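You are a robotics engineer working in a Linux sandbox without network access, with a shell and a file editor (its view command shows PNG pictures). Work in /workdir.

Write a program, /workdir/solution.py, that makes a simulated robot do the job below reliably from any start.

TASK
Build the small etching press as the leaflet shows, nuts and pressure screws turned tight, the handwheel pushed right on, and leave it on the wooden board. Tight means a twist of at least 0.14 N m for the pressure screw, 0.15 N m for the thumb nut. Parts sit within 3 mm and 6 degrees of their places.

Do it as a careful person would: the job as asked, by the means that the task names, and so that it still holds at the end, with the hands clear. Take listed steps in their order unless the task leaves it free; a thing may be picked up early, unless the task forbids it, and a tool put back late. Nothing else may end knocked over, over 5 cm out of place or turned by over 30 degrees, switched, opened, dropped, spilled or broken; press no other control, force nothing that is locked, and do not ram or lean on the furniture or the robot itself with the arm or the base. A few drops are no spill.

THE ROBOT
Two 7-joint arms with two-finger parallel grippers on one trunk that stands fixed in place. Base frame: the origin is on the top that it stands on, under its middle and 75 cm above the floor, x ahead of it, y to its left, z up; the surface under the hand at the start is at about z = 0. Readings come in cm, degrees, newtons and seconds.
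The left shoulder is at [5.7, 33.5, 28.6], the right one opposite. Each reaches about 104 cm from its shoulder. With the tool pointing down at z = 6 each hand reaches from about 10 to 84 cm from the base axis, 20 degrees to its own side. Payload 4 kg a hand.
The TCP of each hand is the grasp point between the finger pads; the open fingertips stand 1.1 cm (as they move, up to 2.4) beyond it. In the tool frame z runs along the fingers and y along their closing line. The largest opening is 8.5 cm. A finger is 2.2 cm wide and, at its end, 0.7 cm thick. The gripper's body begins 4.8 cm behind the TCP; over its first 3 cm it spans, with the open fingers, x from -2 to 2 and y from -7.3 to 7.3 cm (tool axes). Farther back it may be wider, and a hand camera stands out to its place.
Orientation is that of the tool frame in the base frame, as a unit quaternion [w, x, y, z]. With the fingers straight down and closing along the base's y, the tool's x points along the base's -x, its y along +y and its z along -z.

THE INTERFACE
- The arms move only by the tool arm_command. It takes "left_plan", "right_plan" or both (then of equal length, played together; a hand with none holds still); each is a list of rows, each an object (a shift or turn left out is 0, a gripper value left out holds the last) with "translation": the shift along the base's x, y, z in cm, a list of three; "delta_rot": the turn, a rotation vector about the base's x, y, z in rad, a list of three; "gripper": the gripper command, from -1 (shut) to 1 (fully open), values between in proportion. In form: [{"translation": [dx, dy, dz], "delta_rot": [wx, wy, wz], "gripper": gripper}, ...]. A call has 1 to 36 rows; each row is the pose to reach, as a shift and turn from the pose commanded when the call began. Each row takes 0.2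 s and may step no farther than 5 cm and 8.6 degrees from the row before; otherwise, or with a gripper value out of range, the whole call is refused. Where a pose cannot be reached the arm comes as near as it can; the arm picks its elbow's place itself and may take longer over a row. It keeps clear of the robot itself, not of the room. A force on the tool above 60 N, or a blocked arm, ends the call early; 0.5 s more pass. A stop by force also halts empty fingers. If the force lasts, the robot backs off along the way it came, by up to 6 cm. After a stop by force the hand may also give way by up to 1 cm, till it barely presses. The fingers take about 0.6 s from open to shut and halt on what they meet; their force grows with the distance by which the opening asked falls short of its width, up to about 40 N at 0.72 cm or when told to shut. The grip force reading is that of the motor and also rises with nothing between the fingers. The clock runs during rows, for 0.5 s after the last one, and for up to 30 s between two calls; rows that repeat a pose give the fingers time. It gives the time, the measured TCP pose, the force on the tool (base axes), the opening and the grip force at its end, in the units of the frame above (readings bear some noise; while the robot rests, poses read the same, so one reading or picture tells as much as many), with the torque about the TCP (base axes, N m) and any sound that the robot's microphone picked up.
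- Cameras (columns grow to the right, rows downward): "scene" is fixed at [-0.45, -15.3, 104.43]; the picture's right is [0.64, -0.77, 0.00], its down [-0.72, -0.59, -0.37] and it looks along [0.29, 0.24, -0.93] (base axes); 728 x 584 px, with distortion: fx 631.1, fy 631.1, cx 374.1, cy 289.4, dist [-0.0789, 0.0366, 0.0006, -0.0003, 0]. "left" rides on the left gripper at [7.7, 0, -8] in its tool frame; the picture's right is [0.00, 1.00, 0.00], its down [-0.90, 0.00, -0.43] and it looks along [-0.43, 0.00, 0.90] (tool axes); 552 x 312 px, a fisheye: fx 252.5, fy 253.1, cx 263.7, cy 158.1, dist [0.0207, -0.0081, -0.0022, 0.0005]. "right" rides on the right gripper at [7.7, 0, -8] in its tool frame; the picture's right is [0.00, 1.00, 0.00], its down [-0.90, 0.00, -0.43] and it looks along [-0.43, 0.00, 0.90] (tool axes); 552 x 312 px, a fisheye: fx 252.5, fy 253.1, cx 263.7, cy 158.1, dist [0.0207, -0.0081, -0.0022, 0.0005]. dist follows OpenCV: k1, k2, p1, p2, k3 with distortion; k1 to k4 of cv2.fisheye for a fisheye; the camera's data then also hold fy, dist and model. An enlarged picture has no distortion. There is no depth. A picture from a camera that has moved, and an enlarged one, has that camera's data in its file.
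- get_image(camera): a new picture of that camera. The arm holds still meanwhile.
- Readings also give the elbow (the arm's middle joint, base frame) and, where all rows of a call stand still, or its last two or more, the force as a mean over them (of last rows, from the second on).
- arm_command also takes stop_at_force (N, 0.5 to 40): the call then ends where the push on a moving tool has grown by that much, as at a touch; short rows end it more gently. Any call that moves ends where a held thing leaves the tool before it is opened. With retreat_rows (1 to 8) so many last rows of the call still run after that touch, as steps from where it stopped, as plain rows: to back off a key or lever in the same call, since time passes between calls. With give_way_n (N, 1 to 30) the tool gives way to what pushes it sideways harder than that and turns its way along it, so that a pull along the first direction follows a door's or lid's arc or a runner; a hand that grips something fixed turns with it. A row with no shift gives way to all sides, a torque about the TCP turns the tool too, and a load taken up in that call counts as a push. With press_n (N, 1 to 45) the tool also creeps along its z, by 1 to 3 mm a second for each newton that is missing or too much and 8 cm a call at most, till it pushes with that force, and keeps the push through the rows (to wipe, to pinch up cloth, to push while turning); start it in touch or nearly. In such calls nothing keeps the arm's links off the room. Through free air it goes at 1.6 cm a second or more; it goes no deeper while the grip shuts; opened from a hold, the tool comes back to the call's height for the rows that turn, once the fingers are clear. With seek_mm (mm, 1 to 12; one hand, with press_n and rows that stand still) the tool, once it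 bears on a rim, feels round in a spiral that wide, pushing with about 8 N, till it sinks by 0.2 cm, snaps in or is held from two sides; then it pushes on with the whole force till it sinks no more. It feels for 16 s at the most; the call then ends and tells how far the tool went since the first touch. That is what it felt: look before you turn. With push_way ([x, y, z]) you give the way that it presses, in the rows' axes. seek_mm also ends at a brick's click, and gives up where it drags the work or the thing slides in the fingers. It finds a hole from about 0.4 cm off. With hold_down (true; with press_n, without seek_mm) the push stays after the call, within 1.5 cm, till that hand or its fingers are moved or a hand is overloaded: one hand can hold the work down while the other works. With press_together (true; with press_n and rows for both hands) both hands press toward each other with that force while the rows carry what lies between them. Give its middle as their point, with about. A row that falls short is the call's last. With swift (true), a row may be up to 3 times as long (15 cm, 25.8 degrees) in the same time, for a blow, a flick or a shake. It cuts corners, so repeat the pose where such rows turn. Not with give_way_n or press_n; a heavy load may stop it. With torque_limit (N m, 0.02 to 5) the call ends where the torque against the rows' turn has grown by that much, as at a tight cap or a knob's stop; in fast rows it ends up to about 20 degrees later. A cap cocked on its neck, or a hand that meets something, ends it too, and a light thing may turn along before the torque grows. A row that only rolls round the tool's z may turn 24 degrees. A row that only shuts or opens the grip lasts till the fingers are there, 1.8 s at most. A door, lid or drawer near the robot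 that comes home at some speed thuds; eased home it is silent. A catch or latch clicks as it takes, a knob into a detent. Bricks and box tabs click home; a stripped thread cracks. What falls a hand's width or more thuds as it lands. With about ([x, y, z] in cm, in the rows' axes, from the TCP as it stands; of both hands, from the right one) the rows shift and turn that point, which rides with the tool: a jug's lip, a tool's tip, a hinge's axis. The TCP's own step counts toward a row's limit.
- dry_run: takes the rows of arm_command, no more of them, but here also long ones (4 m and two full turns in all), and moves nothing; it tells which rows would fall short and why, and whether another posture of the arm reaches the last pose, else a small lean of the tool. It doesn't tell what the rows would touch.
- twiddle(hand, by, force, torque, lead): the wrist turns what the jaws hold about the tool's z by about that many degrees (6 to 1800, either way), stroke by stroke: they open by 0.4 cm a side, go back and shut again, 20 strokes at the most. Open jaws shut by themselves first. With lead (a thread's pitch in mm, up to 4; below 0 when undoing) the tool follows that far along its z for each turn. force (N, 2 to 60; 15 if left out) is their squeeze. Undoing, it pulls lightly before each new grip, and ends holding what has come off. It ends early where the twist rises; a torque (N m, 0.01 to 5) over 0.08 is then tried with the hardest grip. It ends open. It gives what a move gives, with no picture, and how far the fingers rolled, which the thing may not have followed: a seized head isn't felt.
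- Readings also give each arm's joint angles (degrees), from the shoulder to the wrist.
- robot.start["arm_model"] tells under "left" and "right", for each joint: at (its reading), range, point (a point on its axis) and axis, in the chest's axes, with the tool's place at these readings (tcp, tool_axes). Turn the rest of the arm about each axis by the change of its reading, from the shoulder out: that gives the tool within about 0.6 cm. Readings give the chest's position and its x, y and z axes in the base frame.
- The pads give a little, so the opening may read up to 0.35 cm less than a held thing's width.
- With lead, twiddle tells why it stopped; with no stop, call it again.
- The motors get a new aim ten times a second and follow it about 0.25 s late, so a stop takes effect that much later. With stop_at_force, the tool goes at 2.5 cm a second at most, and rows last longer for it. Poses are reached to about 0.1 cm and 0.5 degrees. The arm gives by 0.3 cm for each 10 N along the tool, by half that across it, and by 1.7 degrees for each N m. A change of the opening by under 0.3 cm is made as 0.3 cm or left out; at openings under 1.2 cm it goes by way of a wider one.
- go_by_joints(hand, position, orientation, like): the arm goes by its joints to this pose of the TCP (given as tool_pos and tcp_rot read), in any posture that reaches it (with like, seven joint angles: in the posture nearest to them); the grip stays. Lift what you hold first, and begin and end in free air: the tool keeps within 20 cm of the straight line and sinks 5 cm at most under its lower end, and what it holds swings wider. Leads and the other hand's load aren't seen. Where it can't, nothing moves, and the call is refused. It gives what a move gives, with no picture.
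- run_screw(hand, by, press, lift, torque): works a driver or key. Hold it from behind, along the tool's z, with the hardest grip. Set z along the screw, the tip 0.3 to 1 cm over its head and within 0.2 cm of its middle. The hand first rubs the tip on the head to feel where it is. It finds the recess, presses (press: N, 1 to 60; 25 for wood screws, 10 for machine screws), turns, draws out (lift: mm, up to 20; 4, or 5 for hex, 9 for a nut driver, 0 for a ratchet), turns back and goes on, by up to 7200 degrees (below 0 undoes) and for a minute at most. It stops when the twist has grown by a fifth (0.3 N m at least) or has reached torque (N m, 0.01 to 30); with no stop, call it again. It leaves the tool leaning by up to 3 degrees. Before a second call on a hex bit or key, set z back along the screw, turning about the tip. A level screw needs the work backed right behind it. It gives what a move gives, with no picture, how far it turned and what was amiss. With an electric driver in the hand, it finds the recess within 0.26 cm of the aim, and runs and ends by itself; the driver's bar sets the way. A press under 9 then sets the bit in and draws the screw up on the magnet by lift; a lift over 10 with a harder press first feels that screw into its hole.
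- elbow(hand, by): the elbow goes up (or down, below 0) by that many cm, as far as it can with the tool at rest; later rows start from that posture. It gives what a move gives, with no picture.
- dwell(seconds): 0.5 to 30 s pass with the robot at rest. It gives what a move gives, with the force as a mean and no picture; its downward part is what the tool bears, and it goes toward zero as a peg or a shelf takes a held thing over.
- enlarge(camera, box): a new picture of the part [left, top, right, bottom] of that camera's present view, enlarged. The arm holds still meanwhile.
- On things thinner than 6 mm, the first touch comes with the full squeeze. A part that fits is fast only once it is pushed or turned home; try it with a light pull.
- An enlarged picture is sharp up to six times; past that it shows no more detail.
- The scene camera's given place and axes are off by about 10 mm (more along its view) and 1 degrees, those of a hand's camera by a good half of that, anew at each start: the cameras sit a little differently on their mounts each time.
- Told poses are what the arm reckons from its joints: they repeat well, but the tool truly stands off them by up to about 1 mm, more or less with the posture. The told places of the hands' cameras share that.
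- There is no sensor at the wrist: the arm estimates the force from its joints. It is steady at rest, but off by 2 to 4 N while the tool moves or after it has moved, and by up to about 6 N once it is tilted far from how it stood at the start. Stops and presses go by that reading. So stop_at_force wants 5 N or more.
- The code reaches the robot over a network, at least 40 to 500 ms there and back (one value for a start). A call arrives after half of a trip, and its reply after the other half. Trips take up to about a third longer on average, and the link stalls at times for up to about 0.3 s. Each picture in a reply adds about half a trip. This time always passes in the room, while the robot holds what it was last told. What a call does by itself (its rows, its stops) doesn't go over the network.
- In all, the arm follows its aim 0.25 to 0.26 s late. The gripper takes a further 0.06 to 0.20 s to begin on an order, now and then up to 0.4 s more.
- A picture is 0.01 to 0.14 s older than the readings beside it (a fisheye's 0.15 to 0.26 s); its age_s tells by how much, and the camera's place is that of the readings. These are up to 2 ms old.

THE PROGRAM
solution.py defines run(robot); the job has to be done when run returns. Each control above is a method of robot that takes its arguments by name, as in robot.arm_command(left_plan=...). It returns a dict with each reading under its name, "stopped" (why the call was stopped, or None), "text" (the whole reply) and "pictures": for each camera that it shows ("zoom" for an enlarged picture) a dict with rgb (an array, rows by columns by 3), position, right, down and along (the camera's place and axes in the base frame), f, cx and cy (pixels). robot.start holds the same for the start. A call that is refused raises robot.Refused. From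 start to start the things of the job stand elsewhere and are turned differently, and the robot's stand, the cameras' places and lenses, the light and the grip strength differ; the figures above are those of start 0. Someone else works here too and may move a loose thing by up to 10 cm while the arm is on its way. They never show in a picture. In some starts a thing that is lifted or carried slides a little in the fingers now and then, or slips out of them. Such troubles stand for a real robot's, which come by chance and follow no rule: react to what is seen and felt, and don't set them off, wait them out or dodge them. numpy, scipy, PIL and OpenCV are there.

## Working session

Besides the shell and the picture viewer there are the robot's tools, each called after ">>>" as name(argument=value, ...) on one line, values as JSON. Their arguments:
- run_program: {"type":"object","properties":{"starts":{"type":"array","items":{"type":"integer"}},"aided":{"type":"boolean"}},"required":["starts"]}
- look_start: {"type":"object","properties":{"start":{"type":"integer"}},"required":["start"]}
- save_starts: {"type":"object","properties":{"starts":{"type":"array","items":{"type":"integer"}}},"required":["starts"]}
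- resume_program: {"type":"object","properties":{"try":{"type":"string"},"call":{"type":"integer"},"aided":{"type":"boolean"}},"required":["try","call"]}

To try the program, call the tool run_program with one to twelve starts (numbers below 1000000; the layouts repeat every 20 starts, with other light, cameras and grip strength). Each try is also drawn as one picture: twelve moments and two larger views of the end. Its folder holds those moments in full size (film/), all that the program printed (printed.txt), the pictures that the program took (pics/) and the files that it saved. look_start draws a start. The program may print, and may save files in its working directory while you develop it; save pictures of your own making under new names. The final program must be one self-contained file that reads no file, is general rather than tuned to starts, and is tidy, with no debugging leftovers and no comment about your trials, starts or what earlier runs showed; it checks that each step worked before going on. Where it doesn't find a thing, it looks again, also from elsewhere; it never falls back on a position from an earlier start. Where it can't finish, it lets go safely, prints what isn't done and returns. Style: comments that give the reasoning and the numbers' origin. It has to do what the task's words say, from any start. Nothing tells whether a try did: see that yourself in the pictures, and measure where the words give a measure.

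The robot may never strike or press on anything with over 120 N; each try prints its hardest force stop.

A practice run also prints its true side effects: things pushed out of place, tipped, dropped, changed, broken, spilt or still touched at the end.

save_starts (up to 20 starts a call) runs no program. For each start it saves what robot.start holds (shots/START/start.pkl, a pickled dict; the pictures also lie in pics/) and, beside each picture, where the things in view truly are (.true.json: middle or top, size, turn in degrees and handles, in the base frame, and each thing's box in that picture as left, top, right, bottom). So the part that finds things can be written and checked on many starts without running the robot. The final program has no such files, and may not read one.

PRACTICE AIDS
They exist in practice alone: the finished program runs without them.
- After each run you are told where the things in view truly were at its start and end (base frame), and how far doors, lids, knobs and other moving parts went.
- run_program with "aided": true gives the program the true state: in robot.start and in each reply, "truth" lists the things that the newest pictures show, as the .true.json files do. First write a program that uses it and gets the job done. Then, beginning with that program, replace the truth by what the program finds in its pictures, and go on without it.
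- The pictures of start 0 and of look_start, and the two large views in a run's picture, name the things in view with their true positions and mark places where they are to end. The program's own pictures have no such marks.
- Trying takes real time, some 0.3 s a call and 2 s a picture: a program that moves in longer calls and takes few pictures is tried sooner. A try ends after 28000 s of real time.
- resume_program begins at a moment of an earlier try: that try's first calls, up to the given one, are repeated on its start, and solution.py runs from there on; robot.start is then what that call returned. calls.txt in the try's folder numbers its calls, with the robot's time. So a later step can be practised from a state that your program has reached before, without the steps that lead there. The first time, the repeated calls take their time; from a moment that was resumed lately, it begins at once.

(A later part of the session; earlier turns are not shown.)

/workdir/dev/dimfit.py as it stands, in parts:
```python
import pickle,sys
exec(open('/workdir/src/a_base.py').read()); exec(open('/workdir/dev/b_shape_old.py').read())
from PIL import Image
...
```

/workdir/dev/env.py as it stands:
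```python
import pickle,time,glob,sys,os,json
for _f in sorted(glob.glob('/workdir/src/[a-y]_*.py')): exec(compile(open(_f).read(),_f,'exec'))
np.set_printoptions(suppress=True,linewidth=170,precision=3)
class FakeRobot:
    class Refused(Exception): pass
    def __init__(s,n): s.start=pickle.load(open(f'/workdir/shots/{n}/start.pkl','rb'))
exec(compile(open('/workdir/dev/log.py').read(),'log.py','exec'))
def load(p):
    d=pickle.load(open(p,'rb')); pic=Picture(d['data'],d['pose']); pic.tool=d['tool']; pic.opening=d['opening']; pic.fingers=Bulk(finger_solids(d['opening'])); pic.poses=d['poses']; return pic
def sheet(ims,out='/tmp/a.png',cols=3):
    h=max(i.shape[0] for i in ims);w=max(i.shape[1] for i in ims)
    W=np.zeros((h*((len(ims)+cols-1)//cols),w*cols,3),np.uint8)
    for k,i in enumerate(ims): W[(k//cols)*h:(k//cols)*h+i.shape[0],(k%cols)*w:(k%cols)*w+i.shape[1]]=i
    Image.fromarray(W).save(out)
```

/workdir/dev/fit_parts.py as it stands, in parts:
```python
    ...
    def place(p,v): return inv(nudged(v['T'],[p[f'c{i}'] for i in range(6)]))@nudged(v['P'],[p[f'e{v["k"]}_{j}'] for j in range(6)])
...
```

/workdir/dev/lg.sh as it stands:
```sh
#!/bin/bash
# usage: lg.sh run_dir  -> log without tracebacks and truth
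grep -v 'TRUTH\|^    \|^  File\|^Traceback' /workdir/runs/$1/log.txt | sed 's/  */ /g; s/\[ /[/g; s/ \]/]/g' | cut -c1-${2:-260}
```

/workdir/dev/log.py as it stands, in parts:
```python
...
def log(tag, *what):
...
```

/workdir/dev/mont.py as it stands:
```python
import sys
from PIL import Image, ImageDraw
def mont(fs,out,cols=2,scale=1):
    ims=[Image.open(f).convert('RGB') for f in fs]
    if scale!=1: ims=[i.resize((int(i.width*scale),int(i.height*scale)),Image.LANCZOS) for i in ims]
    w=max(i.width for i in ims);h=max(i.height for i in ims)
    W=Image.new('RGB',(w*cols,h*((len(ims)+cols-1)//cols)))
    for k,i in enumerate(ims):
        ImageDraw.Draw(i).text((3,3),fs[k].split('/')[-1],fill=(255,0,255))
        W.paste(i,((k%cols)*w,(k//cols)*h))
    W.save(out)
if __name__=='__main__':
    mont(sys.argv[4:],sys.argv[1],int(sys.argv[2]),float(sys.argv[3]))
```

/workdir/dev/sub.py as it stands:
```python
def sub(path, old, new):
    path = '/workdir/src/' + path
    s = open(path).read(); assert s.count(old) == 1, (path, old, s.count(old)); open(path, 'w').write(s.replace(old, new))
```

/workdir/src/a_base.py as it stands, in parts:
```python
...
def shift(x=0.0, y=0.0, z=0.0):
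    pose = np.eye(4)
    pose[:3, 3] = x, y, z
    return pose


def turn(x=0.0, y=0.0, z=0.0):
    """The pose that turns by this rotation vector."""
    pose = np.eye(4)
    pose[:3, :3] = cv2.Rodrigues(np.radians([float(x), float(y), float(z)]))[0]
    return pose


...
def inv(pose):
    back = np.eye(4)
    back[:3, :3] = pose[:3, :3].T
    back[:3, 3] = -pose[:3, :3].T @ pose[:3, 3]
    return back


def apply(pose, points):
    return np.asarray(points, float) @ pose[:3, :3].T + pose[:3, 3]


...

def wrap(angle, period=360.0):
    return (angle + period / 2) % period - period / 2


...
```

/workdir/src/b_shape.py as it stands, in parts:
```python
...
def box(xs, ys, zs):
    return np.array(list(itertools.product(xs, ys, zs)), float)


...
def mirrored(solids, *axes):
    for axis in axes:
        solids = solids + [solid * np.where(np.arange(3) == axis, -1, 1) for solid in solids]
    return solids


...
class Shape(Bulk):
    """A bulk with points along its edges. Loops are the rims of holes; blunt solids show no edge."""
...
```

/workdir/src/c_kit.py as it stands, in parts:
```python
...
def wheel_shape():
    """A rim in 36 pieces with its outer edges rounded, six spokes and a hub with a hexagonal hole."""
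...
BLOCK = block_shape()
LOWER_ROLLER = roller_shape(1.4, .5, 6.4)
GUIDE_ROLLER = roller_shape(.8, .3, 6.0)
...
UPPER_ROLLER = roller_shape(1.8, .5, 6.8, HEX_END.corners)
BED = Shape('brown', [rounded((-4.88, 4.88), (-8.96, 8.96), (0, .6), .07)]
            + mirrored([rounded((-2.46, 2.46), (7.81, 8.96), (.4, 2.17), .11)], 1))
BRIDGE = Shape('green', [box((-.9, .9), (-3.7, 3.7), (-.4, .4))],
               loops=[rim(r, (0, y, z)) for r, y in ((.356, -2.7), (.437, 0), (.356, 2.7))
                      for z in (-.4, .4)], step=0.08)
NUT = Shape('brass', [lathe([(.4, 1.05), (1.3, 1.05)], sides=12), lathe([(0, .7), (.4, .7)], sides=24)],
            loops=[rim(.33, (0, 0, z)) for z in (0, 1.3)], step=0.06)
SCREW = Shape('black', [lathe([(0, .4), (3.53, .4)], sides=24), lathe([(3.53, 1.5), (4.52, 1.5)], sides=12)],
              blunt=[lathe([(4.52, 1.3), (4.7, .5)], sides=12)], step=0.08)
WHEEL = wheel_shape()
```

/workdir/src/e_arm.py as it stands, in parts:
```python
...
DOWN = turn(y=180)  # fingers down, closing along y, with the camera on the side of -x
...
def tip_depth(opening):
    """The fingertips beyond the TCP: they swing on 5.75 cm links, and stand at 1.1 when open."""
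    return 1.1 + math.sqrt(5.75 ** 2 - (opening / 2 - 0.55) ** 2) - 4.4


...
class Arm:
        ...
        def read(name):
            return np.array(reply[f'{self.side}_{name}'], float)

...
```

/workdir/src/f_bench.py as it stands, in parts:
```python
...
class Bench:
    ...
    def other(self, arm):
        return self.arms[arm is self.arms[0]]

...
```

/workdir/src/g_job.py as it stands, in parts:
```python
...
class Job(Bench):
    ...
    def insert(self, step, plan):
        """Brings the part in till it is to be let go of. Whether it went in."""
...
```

View /tmp/a.png

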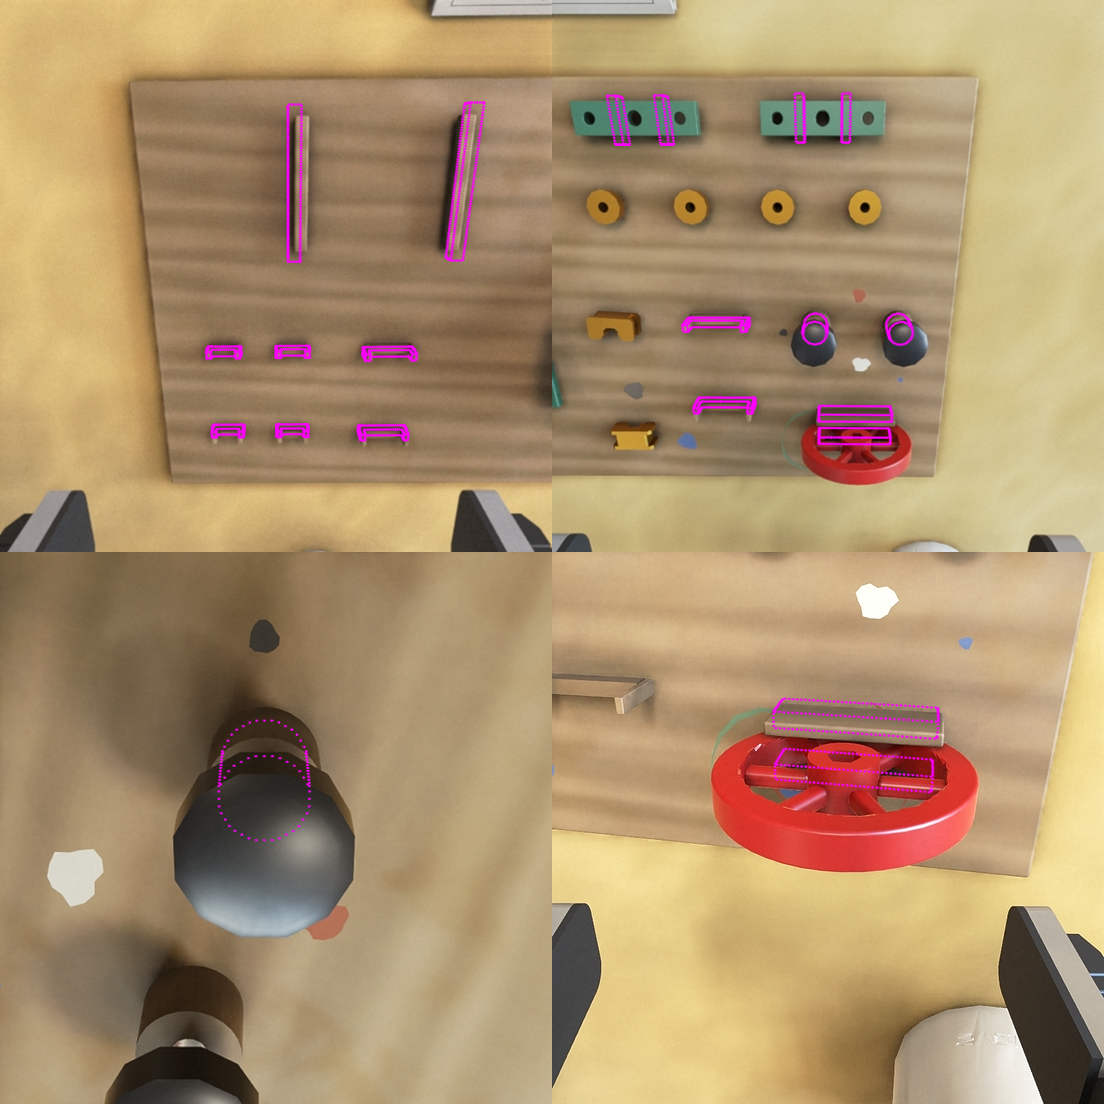

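```bash
cd /workdir && for n in 49 36 37; do echo == $n; dev/lg.sh 016_start$n 230 | grep -v joints | sed -n '/STATE 17/,$p' | head -22; done; ls runs/016_start49 | grep -i 'hex.jpg\|held.jpg' | tail -4
```

```text
== 49
STATE 17 after call 611
[615|2314s] frame [26.894 16.029 0.891] [-0.01 -0.02 -0.18] 0.836
[616|2314s] hex [26.822 16.041 7.295] [-13.2 0.02 -0.22] 0.911 [-0.069 0.01 6.404] [-13.18 0.02 -0.04] -> v100_hex
[616|2314s] plan handwheel 4.382 right [19.25 -15.803 5.586] [-10.02 -0.07 -0.28] 1.200
[621|2328s] take [18.845 -15.852 4.91] [0.17 0.09 -0.19] -> v101_take
[625|2334s] shut right [19.3 -15.7 5.69] [-9.76 0.34 -0.11] F [-0.2 -1.8 2.3] M [0.32, 0.05, -0.07] w 7.880 43.400
[630|2346s] held [15.757 16.066 12.31] [-14.15 0.55 -0.34] 0.905 slid [0.109 -0.006 0.026] [-1.06 -0.29 0.15] -> v102_held
[631|2346s] frame [26.866 16.061 0.895] [-0.02 -0.03 -0.2] 0.831
[635|2352s] off [-0.029 -0.009 0.005] [0.312 0.196 -0.184]
 <636 arm_command> stopped in row 14 (right hand): the force on the tool changed by as much as was asked; the commanded pose now lies on the row's line, as far along as the tool got
[636|2356s] in 1.99 right [16.67 16.16 8.01] [-0.36 -3.41 -179.39] F [-0.5 -1.5 1.6] M [0.01, 0.27, -0.04] w 7.880 43.300
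 <637 arm_command> the right tool went since the first touch: [0.24, -0.17, 0.09]
[638|2376s] sought 1.66 right [17.01 15.96 8.06] [-1.61 -3.21 -178.59] F [-17.8 2.5 -0.8] M [-0.01, 0.4, 0.03] w 7.880 43.700
[641|2379s] held [15.636 15.696 11.634] [-14.05 3.02 -0.44] 0.668 slid [0.003 -0.006 0.015] [0.2 -2.55 -0.08] -> v103_held
[643|2379s] frame [37.936 15.033 0.9] [0. -0. -0.2] 0.196 -> v104_frame
<run_path>.GiveUp: the frame is lost

== 36
STATE 17 after call 606
[610|2265s] frame [31.769 5.971 0.871] [-0.04 0.03 -0.2] 0.888
[611|2265s] hex [31.702 5.985 7.245] [-14.11 0.07 -0.21] 0.795 [-0.071 0.009 6.374] [-14.07 0.01 -0.02] -> v101_hex
[611|2265s] plan handwheel 3.699 left [23.282 -26.046 5.589] [0.05 -15.58 179.27] 1.200
[616|2280s] take [23.718 -25.919 4.876] [0.05 0.12 -0.18] -> v102_take
[620|2286s] shut left [23.35 -26.07 5.62] [0.18 -16.19 179.16] F [0.4 0.5 0.5] M [-0.04, 0.08, -0.11] w 7.870 36.900
[625|2295s] held [20.512 6.095 12.29] [-15.47 0. -0.28] 0.949 slid [0. 0.011 0.013] [-1.12 -0.09 0.05] -> v103_held
[626|2295s] frame [31.76 6.02 0.863] [-0.03 0.03 -0.23] 0.901
[629|2299s] off [-0.022 0.007 0.] [0.005 0.048 -0.277]
[630|2303s] in 1.46 left [22.21 6.19 7.96] [0.72 4.85 179.59] F [-11.9 -0.4 3.6] M [0.0, 0.02, -0.05] w 7.870 36.400
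[636|2313s] frame [31.767 6.021 0.861] [-0.04 0.03 -0.33] 0.940
[637|2313s] measure [22.587 6.111 7.197] [-14.05 0.68 -0.26] 0.894 [-9.184 0.032 6.331] [0.06 0.61 -0.01] -> v104_measure
 <642 arm_command> stopped in row 14 (left hand): the force on the tool changed by as much as was asked; the commanded pose now lies on the row's line, as far along as the tool got
[642|2328s] pushed [-1.221 0.05 0.012] left [21.15 6.13 8.08] [0.54 0.18 179.66] F [0.2 1.1 1.3] M [-0.08, 0.28, -0.11] w 6.430 0.400
[648|2337s] frame [31.737 6.007 0.86] [-0.02 0.03 -0.4] 0.895
[649|2337s] measure [22.79 6.097 7.272] [-14.09 1.23 -0.18] 0.955 [-8.952 0.026 6.407] [-0. 1.16 0.08] -> v105_measure
[654|2354s] pushed [0.018 0.005 0.041] left [22.36 6.08 8.11] [0.9 -0.36 179.2] F [-20. -0.6 5.9] M [-0.33, -0.05, 0.12] w 6.430 0.000
[660|2363s] frame [31.82 6.048 0.859] [-0.02 0.04 -0.3] 0.931
[661|2363s] measure [24.088 6.117 7.132] [-14.09 0.22 -0.48] 0.869 [-7.736 0.026 6.268] [-0. 0.12 -0.2] -> v106_measure
[665|2369s] frame [31.783 6.02 0.868] [-0.02 0.04 -0.23] 0.943
[666|2369s] measure [31.817 5.974 4.832] [0.08 0.07 -0.31] 0.919 [0.032 -0.047 3.964] [0.1 0.03 -0.08] -> v107_measure
[666|2369s] bed 0.067
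== 37
STATE 17 after call 579
[583|2068s] frame [31.842 6.099 0.921] [0.01 -0.05 -0.23] 0.862
[584|2068s] hex [31.753 6.113 7.33] [-13.88 -0.01 -0.26] 0.790 [-0.083 0.015 6.409] [-13.89 0.01 -0.02] -> v096_hex
[584|2068s] plan handwheel 3.683 left [23.337 -26.065 5.583] [0.04 -15.68 179.19] 1.200
[589|2082s] take [23.77 -25.898 4.916] [0.02 -0.04 -0.38] -> v097_take
[593|2088s] shut left [23.38 -26.04 5.65] [-0.36 -15.79 178.73] F [-3. 1.2 3.7] M [0.04, -0.12, -0.3] w 7.880 43.200
[598|2095s] held [20.604 6.104 12.336] [-14.2 -0.16 0.05] 0.935 slid [0.059 0.004 -0.003] [-0.53 -0.18 -0.07] -> v098_held
[599|2095s] frame [31.773 6.11 0.913] [0.03 -0.05 -0.47] 0.872
[604|2100s] off [0.004 0.071 0.01] [0.472 -0.004 0.312]
 <605 arm_command> stopped in row 11 (left hand): the force on the tool changed by as much as was asked; the commanded pose now lies on the row's line, as far along as the tool got
[605|2103s] in 1.80 left [21.81 6.23 8.03] [0.54 4.85 179.48] F [1. 0.5 -1.5] M [-0.28, -0.13, -0.25] w 7.880 43.500
 <606 arm_command> the left tool went since the first touch: [0.31, 0.06, 0.04]
[607|2122s] sought 1.29 left [22.33 6.35 8.05] [1.43 5.38 179.] F [-19.7 -3.3 -2.5] M [-0.34, -0.17, -0.24] w 7.880 43.800
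[613|2131s] frame [31.956 6.111 0.937] [0.02 -0.07 -0.56] 0.894
[614|2131s] measure [22.746 6.291 7.283] [-13.85 1.74 -0.26] 0.977 [-9.204 0.092 6.358] [0.02 1.76 0.09] -> v099_measure
 <619 arm_command> stopped in row 17 (left hand): the force on the tool changed by as much as was asked; the commanded pose now lies on the row's line, as far along as the tool got
[619|2146s] pushed [-0.807 -0.071 -0.038] left [21.74 6.13 8.09] [0.72 0. 178.97] F [-2.2 1.2 -0.3] M [-0.21, -0.09, -0.44] w 6.440 0.100
[625|2154s] frame [31.951 6.1 0.937] [0.01 -0.08 -0.62] 0.855
[626|2154s] measure [23.61 6.227 7.365] [-13.86 -0. -1.46] 0.867 [-8.333 0.038 6.439] [0.03 -0.1 -0.83] -> v100_measure
 <631 arm_command> stopped in row 18 (left hand): the force on the tool changed by as much as was asked; the commanded pose now lies on the row's line, as far along as the tool got
[631|2168s] pushed [-0.031 -0.011 -0.037] left [22.51 6.19 8.09] [0.72 -0.18 179.08] F [-5. 2.1 0.8] M [-0.37, -0.28, -0.19] w 6.440 0.100
[637|2177s] frame [31.939 6.121 0.936] [0.01 -0.08 -0.63] 0.859
v092_held.jpg
v100_hex.jpg
v102_held.jpg
v103_held.jpg
```

```bash
cd /workdir && dev/lg.sh 016_start44 200 | grep -v joints | sed -n '/STATE 9/,/STATE 12/p' | head -44; echo; grep -h ' in [-0-9]\|sought\|plan ' runs/016_start*/log.txt | awk '{ if ($2=="plan") n=$3 ($3=="bed"||$3=="bridge"||$3=="handwheel"?"":$4); else print n, $2, $3}' | sort | awk '{k=$1" "$2; a[k]=a[k]" "$3} END{for(k in a) print k": "a[k]}' | sort | cut -c1-420
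```

```text
STATE 9 after call 299
[299|501s] plan bridge 2.409 left [45.073 -22.289 3.201] [0.03 -0.06 -0.02] 0.000
[303|508s] take [45.024 -22.318 1.938] [0.09 0.32 0.06] -> v035_take
[307|514s] shut left [45.03 -22.3 3.18] [-0.11 0.23 0.11] F [-1.9 0.1 -1.5] M [0.2, -0.2, 0.07] w 7.390 29.300
[312|521s] held [37.43 -3.942 12.35] [0.11 -0.06 -0.13] 0.930 slid [-0.026 0.012 0.059] [-0.34 0.17 0.13] -> v036_held
[313|521s] frame [31.828 -3.926 0.84] [0.04 -0.04 -0.04] 0.946
[316|524s] off [-0.001 -0.017 -0.064] [-0.038 -0.026 -0.203]
[317|526s] in 0.31 left [37.35 -3.98 10.62] [-0.34 -0.23 -0.] F [-3.2 0.1 3.2] M [-0.06, -0.4, 0.17] w 7.390 29.900
[321|531s] frame [31.803 -3.911 0.846] [0.03 -0.03 -0.09] 0.926
[322|531s] measure [37.357 -3.969 9.213] [0.38 7.7 0.16] 0.902 [5.558 -0.044 8.364] [0.34 7.74 0.25] -> v037_measure
STATE 10 after call 322
[322|531s] plan bridge 3.591 right [45.076 -33.544 3.207] [-0.02 0. 179.95] 0.000
[327|544s] take [45.022 -33.488 1.961] [0.04 0.09 -0.02] -> v038_take
[331|550s] shut right [44.99 -33.51 3.19] [0.18 -0.18 -179.89] F [-0.5 -0.5 -1.5] M [0.08, 0.07, 0.01] w 7.390 29.700
 <334 arm_command> right hand out of reach, approached as far as the arm can: row 9 (row 9: joint 1 at its end (1 is at the shoulder); short by 0.6 cm and 0.0 degrees)
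 <335 arm_command> right hand out of reach, approached as far as the arm can: row 1 (row 1: joint 1 at its end (1 is at the shoulder); short by 2.2 cm and 0.0 degrees)
[336|556s] held [26.669 -4.378 19.548] [0.38 -0.98 179.95] 0.941 slid [-0.024 0. 0.041] [0.05 -0.47 0.05] -> v039_held
[337|556s] frame [31.824 -3.826 0.86] [0.05 -0. -0.06] 0.852
 <338 arm_command> right hand out of reach, approached as far as the arm can: row 1 (row 1: joint 1 at its end (1 is at the shoulder); short by 2.4 cm and 0.0 degrees)
 <339 arm_command> right hand out of reach, approached as far as the arm can: row 1 (row 1: joint 1 at its end (1 is at the shoulder); short by 2.5 cm and 0.0 degrees)
 <340 arm_command> right hand out of reach, approached as far as the arm can: row 1 (row 1: joint 1 at its end (1 is at the shoulder); short by 2.5 cm and 0.0 degrees)
 <341 arm_command> right hand out of reach, approached as far as the arm can: row 1 (row 1: joint 1 at its end (1 is at the shoulder); short by 1.8 cm and 1.0 degrees)
 <342 arm_command> right hand out of reach, approached as far as the arm can: row 1 (row 1: joint 1 at its end (1 is at the shoulder); short by 2.2 cm and 1.0 degrees)
[342|561s] off [0.492 -0.58 6.878] [1.144 0.133 -0.438]
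 <343 arm_command> right hand out of reach, approached as far as the arm can: row 2 (row 2: joint 1 at its end (1 is at the shoulder); short by 0.4 cm and 0.0 degrees)
[343|562s] in 8.77 right [26.96 -4.33 19.08] [-0.54 -2.33 179.53] F [0.2 -0.3 -1.6] M [0.08, 0.07, -0.07] w 7.390 29.500
 <344 arm_command> right hand out of reach, approached as far as the arm can: row 2, 3 (row 2: joint 1 at its end (1 is at the shoulder); short by 0.0 cm and 0.0 degrees)
 <345 arm_command> right hand out of reach, approached as far as the arm can: row 3 (row 3: joint 1 at its end (1 is at the shoulder); short by 0.4 cm and 0.0 degrees)
[345|577s] sought 7.92 right [27.07 -4.41 18.23] [-0.89 -3.04 178.94] F [1.1 0.4 -0.7] M [-0.08, 0.2, -0.04] w 7.390 29.900
 <346 arm_command> right hand out of reach, approached as far as the arm can: row 1 (row 1: joint 1 at its end (1 is at the shoulder); short by 0.9 cm and 0.0 degrees)
 <347 arm_command> right hand out of reach, approached as far as the arm can: row 1 (row 1: joint 1 at its end (1 is at the shoulder); short by 2.2 cm and 1.0 degrees)
[348|579s] held [27.152 -4.314 16.754] [-0.1 -3.95 178.96] 0.928 slid [-0.007 -0.003 0.005] [0.06 -0.15 0.04] -> v040_held
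[349|579s] frame [31.825 -3.853 0.875] [0.07 0.01 -0.07] 0.886
 <350 arm_command> right hand out of reach, approached as far as the arm can: row 1 (row 1: joint 1 at its end (1 is at the shoulder); short by 2.4 cm and 1.0 degrees)
 <351 arm_command> right hand out of reach, approached as far as the arm can: row 1 (row 1: joint 1 at its end (1 is at the shoulder); short by 2.3 cm and 1.0 degrees)
 <352 arm_command> right hand out of reach, approached as far as the arm can: row 1 (row 1: joint 1 at its end (1 is at the shoulder); short by 2.5 cm and 1.0 degrees)
 <353 arm_command> right hand out of reach, approached as far as the arm can: row 1 (row 1: joint 1 at its end (1 is at the shoulder); short by 2.5 cm and 1.0 degrees)
 <354 arm_command> right hand out of reach, approached as far as the arm can: row 1 (row 1: joint 1 at its end (1 is at the shoulder); short by 2.4 cm and 1.0 degrees)
[354|583s] off [0.983 -0.59 4.937] [2.461 -0.075 -1.043]
 <355 arm_command> right hand out of reach, approached as far as the arm can: row 2 (row 2: joint 1 at its end (1 is at the shoulder); short by 0.4 cm and 1.0 degrees)
[355|584s] in 6.81 right [27.45 -4.32 17.14] [-1.25 -4.48 179.02] F [0. -1.4 -0.3] M [0.01, 0.02, -0.09] w 7.390 29.900
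 <356 arm_command> right hand out of reach, approached as far as the arm can: row 2, 3 (row 2: joint 1 at its end (1 is at the shoulder); short by 0.0 cm and 0.0 degrees)
 <357 arm_command> right hand out of reach, approached as far as the arm can: row 1 (row 1: joint 1 at its end (1 is at the shoulder); short by 0.4 cm and 0.0 degrees)
[357|597s] sought 6.50 right [27.54 -4.34 16.83] [-1.43 -5.18 178.43] F [-0.4 -0.3 0.6] M [-0.01, 0.05, -0.12] w 7.390 29.600

bearingblock =:  self.fetch(step) self.fetch(step)
bearingblock in:  0.02 0.03 0.04 0.04 0.04 0.05 0.05 0.05 0.07 0.08 1.26 1.29 1.29 1.30 1.30 1.30 1.30 1.31 1.35 1.38 1.76 1.79 1.80 1.81 1.81 1.85 6.11 6.28 6.31 6.35 6.36 6.39 6.40 6.40 6.40 6.41 6.41 6.42 6.42 6.42
bearingblock sought:  -0.00 -0.01 -0.01 -0.01 -0.01 -0.01 0.00 0.00 0.02 0.03 0.03 0.03 0.05 0.94 1.21 1.23 1.24 1.28 1.29 1.31
bed in:  0.01 0.02 0.02 0.02 0.03 0.04 0.04 0.04 0.04 0.06 0.08
bridge =:  self.fetch(step) self.fetch(step) self.fetch(step) self.fetch(step)
bridge in:  -0.01 -0.02 -0.02 -0.03 0.00 0.01 0.01 0.01 0.04 0.08 0.24 0.31 2.36 4.15 4.28 4.69 4.75 4.82 4.84 4.90 5.01 5.16 5.17 5.22 5.34 5.41 5.41 5.68 5.81 5.93 5.96 6.04 6.08 6.13 6.17 6.18 6.21 6.22 6.23 6.24 6.28 6.28 6.40 6.62 6.66 6.67 6.71 6.77 6.81 7.09 7.13 7.16 7.26 7.28 7.32 7.33 7.46 7.64 7.67 7.83 7.85 8.11 8.11 8.35 8.47 8.62 8.67 8.67 8.67 8.73 8.74 8.75 8.77 8.78 8.79 8.85 8.89
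bridge sought:  0.48 3.34 3.91 4.06 4.10 4.30 4.30 4.41 4.44 4.52 4.55 4.69 4.77 4.89 4.92 4.95 5.07 5.08 5.15 5.22 5.26 5.31 5.37 5.39 5.51 5.57 5.62 5.63 5.76 5.95 5.96 5.99 6.11 6.32 6.33 6.34 6.36 6.38 6.43 6.48 6.50 6.58 6.68 6.78 6.88 6.89 7.03 7.35 7.41 7.42 7.45 7.50 7.52 7.63 7.84 7.89 7.92 7.96 8.01 8.01 8.05 8.27 8.41 8.46 8.53
guideroller in:  0.00 0.01 0.02 0.02 0.02 0.03 0.03 0.04 0.04 0.04 0.05 0.05 0.05 0.05 0.05 0.06 0.06 0.06 0.06 0.06 0.06 0.07 0.08 0.10
handwheel in:  1.46 1.80 1.99
handwheel sought:  1.29 1.66
lowerroller in:  -0.00 0.01 0.01 0.02 0.02 0.02 0.02 0.03 0.04 0.04 0.05 0.05
pressurescrew in:  0.65 0.66 0.67 0.72 0.73 0.75
thumbnut in:  0.51 0.59 0.59 0.60 0.61 0.61 0.63 0.63 0.63 0.64 0.64 0.64 0.65 0.68 0.69 2.68 2.76 2.87 2.93 2.93 2.95 3.11 3.20 3.21 3.25 3.36 3.39 3.41 3.57 3.62 3.64 3.65 3.70 3.85 3.93 4.23 4.24 4.26 4.59
thumbnut sought:  2.35 2.35 2.50 2.59 2.64 2.77 2.84 2.92 2.93 2.94 3.01 3.13 3.19 3.19 3.27 3.28 3.40 3.43 3.57 3.61 3.69 3.93 3.97 4.26
upperroller =:  self.fetch(step)
upperroller in:  -0.01 -0.02 -0.03 0.02 0.02 0.02 0.04 0.04 0.04 0.06 0.07
```

```bash
cd /workdir && python3 dev/mont.py /tmp/a.png 3 0.8 runs/016_start49/v100_hex.jpg runs/016_start49/v102_held.jpg runs/016_start49/v103_held.jpg runs/016_start37/v096_hex.jpg runs/016_start37/v098_held.jpg runs/016_start37/v099_measure.jpg; grep -h ' hex \| in \|sought\|pushed' runs/01[0-5]*/log.txt | sed 's/  */ /g' | grep -A4 ' hex ' | cut -c1-170 | head -40
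```

```text
[15|2096s] hex [31.818 11.118 7.347] [ 0.02 0.01 -0.54] 0.000 [0. 0. 6.4] [ 0. -0. 0.] -> v003_hex
[18|2097s] hex [31.818 11.118 7.347] [ 0.02 0.01 -0.54] 0.000 [0. 0. 6.4] [ 0. -0. 0.] -> v005_hex
 <21 arm_command> stopped in row 10 (left hand): the force on the tool changed by as much as was asked; the commanded pose now lies on the row's line, as far along as the
 <22 arm_command> stopped in row 7 (left hand): the force on the tool changed by as much as was asked; the commanded pose now lies on the row's line, as far along as the 
 <28 arm_command> stopped in row 9 (left hand): the force on the tool changed by as much as was asked; the commanded pose now lies on the row's line, as far along as the 
 <30 arm_command> stopped in row 6 (left hand): the force on the tool changed by as much as was asked; the commanded pose now lies on the row's line, as far along as the 
--
[6|2085s] hex [31.806 11.088 7.258] [-21.96 0.11 -0.55] 0.808 [-0.011 -0.029 6.311] [-21.98 -0. -0.02]
[6|2085s] hex [31.799 11.135 7.352] [-7.72 0.04 -0.52] 0.963 [-0.019 0.017 6.406] [-7.75 -0.01 0.02] -> v001_hex
[6|2085s] hex [31.806 11.082 7.295] [37.03 -0.17 -0.55] 0.664 [-0.012 -0.036 6.349] [37.01 -0.01 -0.02]
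[10|2089s] hex [31.848 11.051 7.346] [-39.22 0.2 -0.52] 0.224 [ 0.031 -0.067 6.4 ] [-39.24 0. -0. ]
[10|2089s] hex [31.795 10.983 7.325] [-2.47 0.04 -0.56] 0.371 [-0.021 -0.135 6.379] [-2.49 0.01 -0.02] -> v002_hex
[10|2089s] hex [31.812 10.992 7.327] [-1.18 0.03 -0.56] 0.286 [-0.005 -0.126 6.38 ] [-1.2 0.01 -0.03]
[14|2095s] hex [31.755 11.145 7.328] [-7.86 0.06 -0.55] 0.987 [-0.063 0.026 6.382] [-7.89 0.01 -0.02]
[14|2095s] hex [31.755 11.145 7.328] [-7.83 0.06 -0.55] 0.987 [-0.063 0.026 6.382] [-7.85 0.01 -0.02] -> v003_hex
[14|2095s] hex [31.746 11.08 7.36 ] [27.22 -0.13 -0.54] 0.503 [-0.071 -0.038 6.414] [27.2 -0.01 -0.01]
[18|2106s] hex [31.857 11.12 7.281] [-7.6 0.05 -0.52] 0.979 [0.04 0.002 6.335] [-7.62 -0. 0.01]
[18|2106s] hex [31.857 11.12 7.281] [-7.58 0.05 -0.52] 0.980 [0.04 0.002 6.335] [-7.6 -0. 0.01] -> v004_hex
[18|2106s] hex [31.857 11.188 7.299] [11.53 -0.03 -0.5 ] 0.598 [0.039 0.071 6.353] [11.51 0.01 0.03]
 <55 arm_command> stopped in row 15 (left hand): the force on the tool changed by as much as was asked; the commanded pose now lies on the row's line, as far along as the
[6|2085s] hex [31.736 11.131 7.34 ] [-7.76 0.05 -0.56] 0.962 [-0.082 0.013 6.393] [-7.78 0. -0.03] -> v001_hex
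 <46 arm_command> stopped in row 15 (left hand): the force on the tool changed by as much as was asked; the commanded pose now lies on the row's line, as far along as the
[75|192s] in 0.00 right [37.32 11.18 5.05] [ 0. 0.13 -90.08] F [-2.2 1.1 2. ] M [-0.09, -0.39, -0.02] w 1.640 32.000
 <100 arm_command> stopped in row 5 (right hand): the force on the tool changed by as much as was asked; the commanded pose now lies on the row's line, as far along as th
[100|225s] in 6.23 right [26.27 11.32 11.32] [ 0.64 0.51 -90.48] F [-1.4 0.7 2.6] M [-0.17, -0.29, 0.04] w 1.640 31.800
--
[727|2746s] hex [26.757 1.062 7.339] [ 6.5 -0.09 -0.76] 0.983 [-0.041 -0.046 6.426] [ 6.52 -0.01 0.02] -> v122_hex
 <746 arm_command> stopped in row 11 (left hand): the force on the tool changed by as much as was asked; the commanded pose now lies on the row's line, as far along as th
[746|2776s] in 2.02 left [16.67 1.5 7.99] [ -0.18 19.31 177.69] F [-1.6 -0.1 -1.9] M [-0.37, -0.38, -0.09] w 7.970 32.100
[748|2795s] sought 1.52 left [17.17 1.45 7.59] [ 0.18 19.04 176.91] F [-21.4 -7. 4.8] M [-0.16, -0.04, -0.18] w 7.910 30.500
 File "solution.py", line 1424, in run
--
[599|1952s] hex [31.78 6.081 7.28 ] [-7.58 -0. -0.18] 0.948 [-0.028 0.037 6.378] [-7.58 -0. 0. ] -> v094_hex
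[622|2004s] in 1.49 left [22.35 6.22 7.87] [ 0.72 10.92 178.63] F [-14.4 -0.8 0.3] M [-0.32, -0.09, 0.06] w 8.000 42.900
 <634 arm_command> stopped in row 21 (left hand): the force on the tool changed by as much as was asked; the commanded pose now lies on the row's line, as far along as th
[634|2029s] pushed [-0.044 -0.048 -0.045] left [22.44 5.99 8.05] [ 0.9 0. 179.54] F [-2.2 1.7 1.8] M [-0.26, -0.36, -0.1] w 6.440 0.100
 <78 arm_command> stopped in row 4 (right hand): the force on the tool changed by as much as was asked; the commanded pose now lies on the row's line, as far along as the
--
[603|2242s] hex [31.911 11.165 7.284] [-7.5 -0.02 -0.07] 0.992 [0.049 0.026 6.375] [-7.49 -0. 0.01] -> v097_hex
[626|2300s] in 1.17 left [22.54 11.14 7.93] [ -0.36 4.13 -179.72] F [-10.2 0. -1.2] M [-0.39, -0.13, -0.13] w 7.880 37.200
```

View /tmp/a.png

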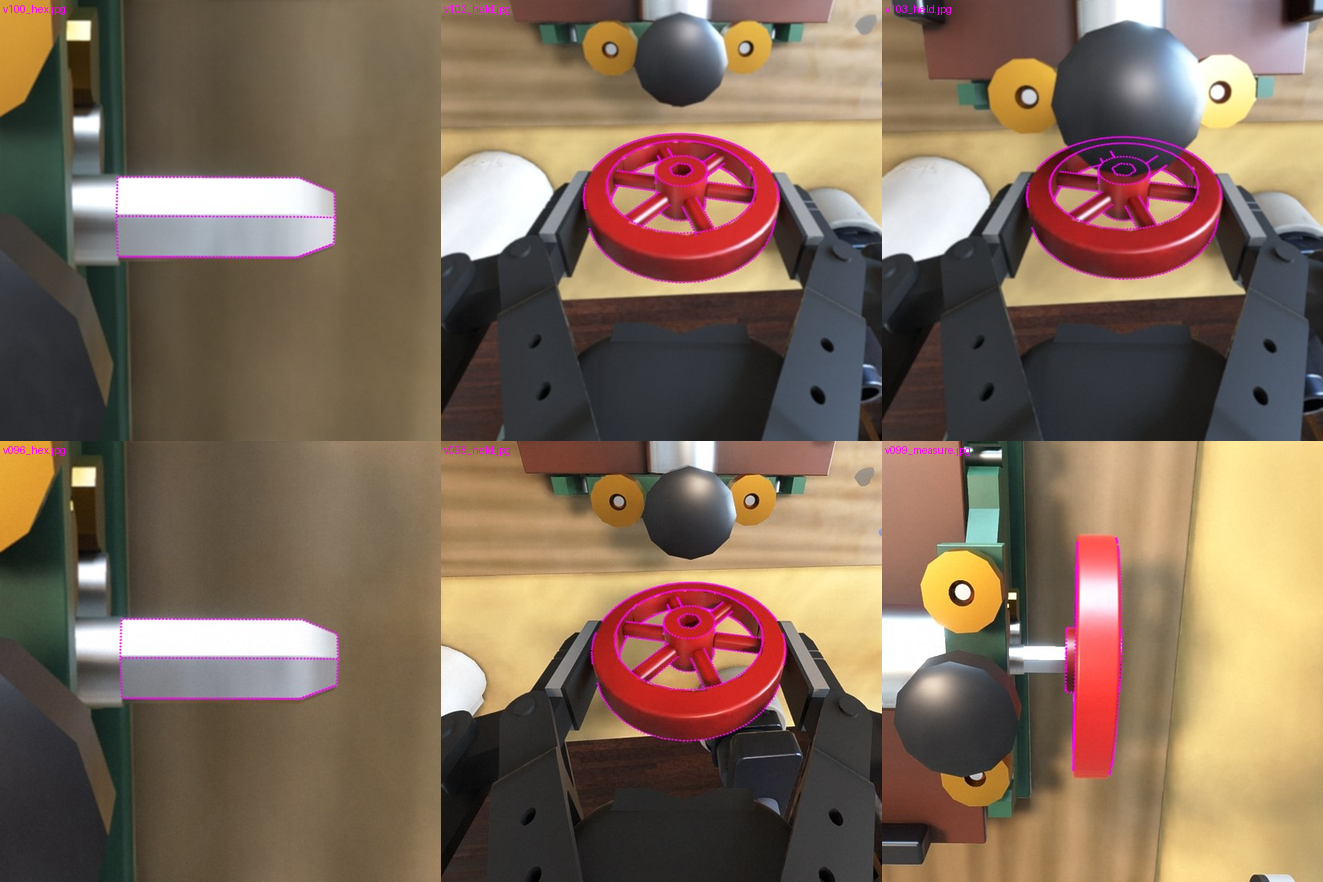

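```bash
cd /workdir && python3 - <<'EOF'
import re,glob,numpy as np
for f in sorted(glob.glob('runs/01[46]_*/log.txt')):
    kind=None
    for l in open(f):
        m=re.search(r'\] plan (\D+) ',l)
        if m: kind=m.group(1)
        m=re.search(r'\] ([\d.]+) slid \[(.*?)\] \[(.*?)\]',l)
        if m:
            t=np.array(m.group(2).split(),float); r=np.array(m.group(3).split(),float)
            if abs(t).max()>0.2 or abs(r).max()>4 or float(m.group(1))<0.6: print(f[5:16],kind,m.group(1),t,r,l.split()[-1])
        if 'SLIPPED' in l: print(f[5:16],kind,' '.join(l.split())[:90])
EOF
```

```text
014_start23 bearing block 0.836 [0.033 0.013 0.23 ] [-0.04 -0.78 -0.1 ] v044_held
014_start23 thumb nut 0.874 [-0.096  0.005 -0.296] [-0.09 -0.77  0.31] v067_held
014_start27 bed 0.781 [-0.026 -0.038  0.664] [-0.57 -0.02 -0.07] v034_held
014_start27 thumb nut [474|1463s] SLIPPED left [ 39.94 -21.24 6.68] [ 0.13 0.13 104.79] F [ 0.4 1. -1.6] M [-0.1
014_start29 bearing block [66|194s] SLIPPED right [24.87 30.56 20.97] [ 0.13 0.38 -89.59] F [-1.5 0.3 1.7] M [-0.03,
014_start29 bearing block [92|284s] SLIPPED right [24.93 30.58 6.62] [ 0.13 -0.25 -89.35] F [-1.4 -0.8 -2.2] M [0.16
014_start29 lower roller 0.950 [0.052 0.011 0.275] [ 0.04 -0.16  0.08] v037_held
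016_start36 bridge 0.740 [ 0.419 -0.015 -0.508] [ 0.06 -3.37 -0.24] v035_held
016_start36 bridge 0.930 [-0.344 -0.006  0.502] [ 0.2   5.32 -0.02] v036_held
016_start39 bearing block [266|440s] SLIPPED right [29.8 -8.38 14.91] [ 0.25 -0.25 -90.32] F [-1.1 -0.6 1.7] M [-0.0
016_start40 guide roller 0.685 [-0.445 -0.021  0.195] [ 0.01 -7.28  0.01] v025_held
016_start49 bridge 0.748 [ 0.117 -0.027 -0.224] [-0.02 -2.82 -0.31] v041_held
```

```bash
cd /workdir && cp -r src src_016 && cat >> src/c_kit.py <<'EOF'

def holder_shape(*solids):
    """The wooden holders in which parts are laid out are only kept clear of, so they are rough."""
    return Shape('brown', mirrored([box(*spans) for spans in solids], 0, 1), step=0.3)


def cradle_shape(radius):
    return holder_shape([(3, 3.6), (0, radius + .45), (0, .65)],
                        [(3, 3.6), (radius + .1, radius + .45), (0, .7 + radius)])


EOF
python3 - <<'EOF'
s=open('/workdir/src/c_kit.py').read()
s=s.replace("WHEEL = wheel_shape()\n\n\n\ndef","WHEEL = wheel_shape()\n\n\ndef")
open('/workdir/src/c_kit.py','w').write(s)
EOF
tail -16 src/c_kit.py
cat > src/e_kinds.py <<'EOF'
# ----------------------------------------------------------------------------------------------
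# How each kind of part lies about and is gripped
# ----------------------------------------------------------------------------------------------

class Grip:
    """The tool's pose on a part: closing along the part's y turned by yaw, leaning about that line,
    with the fingertips so far past a point. The pads meet the part a little above their tips."""

    def __init__(self, width, point, yaw=0.0, lean=0.0, roll=0.0, past=0.0):
        self.width, self.lean, self.past = width, lean, past
        self.pose = (turn(x=roll) @ shift(*point) @ turn(z=yaw) @ turn(y=lean)
                     @ shift(z=tip_depth(width) - past) @ DOWN)


def pinches(width, point, yaw):
    """Grips from all round, for a part that has fallen over. At a lean of 45 degrees the corner
    of a fingertip stands 0.8 below its middle, so the tips can't always pass the point."""
    return [Grip(width, point, yaw + flip, lean, past=past)
            for past in (0.4, 0.1, -0.15) for flip in (0, 180) for lean in range(0, 360, 5)]


def turns(axis, step, *others):
    rounds = [turn(**{axis: angle}) for angle in range(0, 360, step)]
    return rounds + [other @ pose for other in others for pose in rounds]


class Kind:
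    """turns leave the part the same. It lies on a bare top in one of the attitudes; it is laid out
    in its holder, so high above the board, or else in one of the first two."""

    def __init__(self, name, shape, count, turns, grips, attitudes, pinches=(), holder=None, height=0.0):
        self.name, self.shape, self.count, self.turns = name, shape, count, turns
        self.grips, self.pinches, self.holder = grips, pinches or grips, holder
        self.rests = [shift(z=-apply(pose, shape.corners)[:, 2].min()) @ pose for pose in attitudes]
        self.stowed = [shift(z=height)] if holder else self.rests[:2]

    def askew(self, pose, other):
        """By how many degrees one pose has to be tipped to stand like the other."""
        return min(tilt_of(pose @ each @ inv(other)) for each in self.turns)

    def stances(self, rest, level, cell):
        """So many that the rim moves by about three cells from one to the next."""
        period = next(angle for angle in (30, 60, 180, 360) if any(
            np.allclose(turn(z=angle) @ rest, rest @ each, atol=1e-4) for each in self.turns))
        count = math.ceil(math.radians(period) * self.shape.radius / (3.2 * cell))
        return [shift(z=level) @ turn(z=k * period / count) @ rest for k in range(count)]


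UPRIGHT, HALF_ROUND, UPSIDE_DOWN = np.eye(4), turn(z=180), turn(y=180)


def roller_kind(name, shape, count, radius, *flips):
    """The fingertips reach 0.6 or more below the axis."""
    grips = [Grip(2 * radius, (0, 0, -min(1.0, radius - 0.2)), yaw) for yaw in (0, 180)]
    return Kind(name, shape, count, turns('x', 10, *flips), grips, [UPRIGHT],
                holder=cradle_shape(radius), height=radius + 0.7)


# Larger things come first: they are the surer finds and rule out false ones in their place.
KINDS = {kind.name: kind for kind in [
    Kind('bed', BED, 1, turns('z', 180), [Grip(1.2, (0, 8.4, .6), yaw) for yaw in (0, 180)], [UPRIGHT],
         holder=holder_shape([(0, 4), (4.6, 5.4), (0, 1.15)]), height=1.2),
    roller_kind('upper roller', UPPER_ROLLER, 1, 1.8),
    roller_kind('lower roller', LOWER_ROLLER, 1, 1.4, HALF_ROUND),
    roller_kind('guide roller', GUIDE_ROLLER, 2, .8, HALF_ROUND),
    Kind('handwheel', WHEEL, 1, turns('x', 60, HALF_ROUND),
         [Grip(8.0, (-.4, 0, -.6), 180, roll=roll) for roll in range(-30, 30, 10)],
         [UPRIGHT, turn(x=30), turn(y=90)], pinches(8.0, (0, 0, 0), 0),
         holder_shape([(.7, 1.3), (0, 3), (0, 2.2)]), 4.0),
    Kind('bridge', BRIDGE, 2, turns('z', 180, UPSIDE_DOWN), [Grip(7.4, (0, 0, -.3))], [UPRIGHT, turn(y=90)],
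         pinches(7.4, (0, 0, 0), 0) + pinches(1.8, (0, 0, 0), 90),
         holder_shape([(0, 1.3), (1.15, 1.65), (0, .65)], [(1, 1.3), (1.15, 1.65), (0, 1.1)]), 1.1),
    # Lying, a screw rests on its knob alone or on its knob and its tip.
    Kind('pressure screw', SCREW, 2, turns('z', 30), [Grip(2.9, (0, 0, 3.5), 15)],
         [turn(x=tilt) @ turn(z=15) for tilt in (73.5, 90)], pinches(2.9, (0, 0, 4.0), 15),
         holder_shape([(.5, 1), (0, .5), (0, 2)], [(0, .75), (.5, 1), (0, 2)]), 0.0),
    Kind('bearing block', BLOCK, 4, turns('z', 180),
         [Grip(1.65, (0, 0, -.55 + .02 * abs(lean)), 90, lean) for lean in (0, -10, 10, -20, 20)],
         [UPRIGHT, UPSIDE_DOWN, turn(y=90), turn(x=90)], pinches(1.65, (0, 0, 0), 90) + pinches(3.2, (0, 0, 0), 0)),
    Kind('thumb nut', NUT, 4, turns('z', 30), [Grip(2.03, (0, 0, .35), 15)],
         [UPRIGHT, UPSIDE_DOWN, turn(x=90) @ turn(z=15)], pinches(2.03, (0, 0, .8), 15))]}

# An upper block is held by its top 0.65 only, since the roller's barrel stands right beside it.
TOP_GRIP = Grip(1.65, (0, 0, -.15), 90, 180)


class Part:
    def __init__(self, kind, pose):
        self.kind, self.shape, self.pose = kind, kind.shape, pose


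EOF
python3 - <<'EOF'
import sys; sys.path.insert(0,'/workdir/dev')
from sub import sub
sub('a_base.py', '''def wrap(''', '''def tilt_of(pose):
    """By how many degrees the pose tips the vertical."""
    return math.degrees(math.acos(np.clip(pose[2, 2], -1, 1)))


def wrap(''')
EOF
python3 - <<'EOF'
exec(open('/workdir/dev/env.py').read())
old=turn(y=180)@Grip(1.65,(0,0,.15),90).pose
print(old.round(2)); print(TOP_GRIP.pose.round(2))
for k in KINDS.values(): print(k.name,[r[2,3].round(2) for r in k.rests],[len(k.stances(r,0,.12)) for r in k.rests+k.stowed])
EOF
```

```text
            loops=[rim(.33, (0, 0, z)) for z in (0, 1.3)], step=0.06)
SCREW = Shape('black', [lathe([(0, .4), (3.53, .4)], sides=24), lathe([(3.53, 1.5), (4.52, 1.5)], sides=12)],
              blunt=[lathe([(4.52, 1.3), (4.7, .5)], sides=12)], step=0.08)
WHEEL = wheel_shape()


def holder_shape(*solids):
    """The wooden holders in which parts are laid out are only kept clear of, so they are rough."""
    return Shape('brown', mirrored([box(*spans) for spans in solids], 0, 1), step=0.3)


def cradle_shape(radius):
    return holder_shape([(3, 3.6), (0, radius + .45), (0, .65)],
                        [(3, 3.6), (radius + .1, radius + .45), (0, .7 + radius)])


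[[ 0.    1.   -0.    0.  ]
 [-1.    0.    0.    0.  ]
 [ 0.    0.    1.   -2.59]
 [ 0.    0.    0.    1.  ]]
[[ 0.   -1.   -0.    0.  ]
 [ 1.    0.   -0.    0.  ]
 [ 0.    0.    1.   -2.59]
 [ 0.    0.    0.    1.  ]]
bed [np.float64(0.0)] [84, 84]
upper roller [np.float64(1.8)] [151, 151]
lower roller [np.float64(1.4)] [53, 53]
guide roller [np.float64(0.8)] [50, 50]
handwheel [np.float64(4.0), np.float64(4.0), np.float64(0.9)] [33, 33, 11, 33]
bridge [np.float64(0.4), np.float64(0.9)] [32, 32, 32]
pressure screw [np.float64(0.39), np.float64(1.45)] [78, 78, 7]
bearing block [np.float64(0.8), np.float64(0.8), np.float64(0.82), np.float64(1.6)] [16, 16, 32, 32, 16, 16]
thumb nut [np.float64(0.0), np.float64(1.3), np.float64(1.01)] [3, 3, 28, 3, 3]
```

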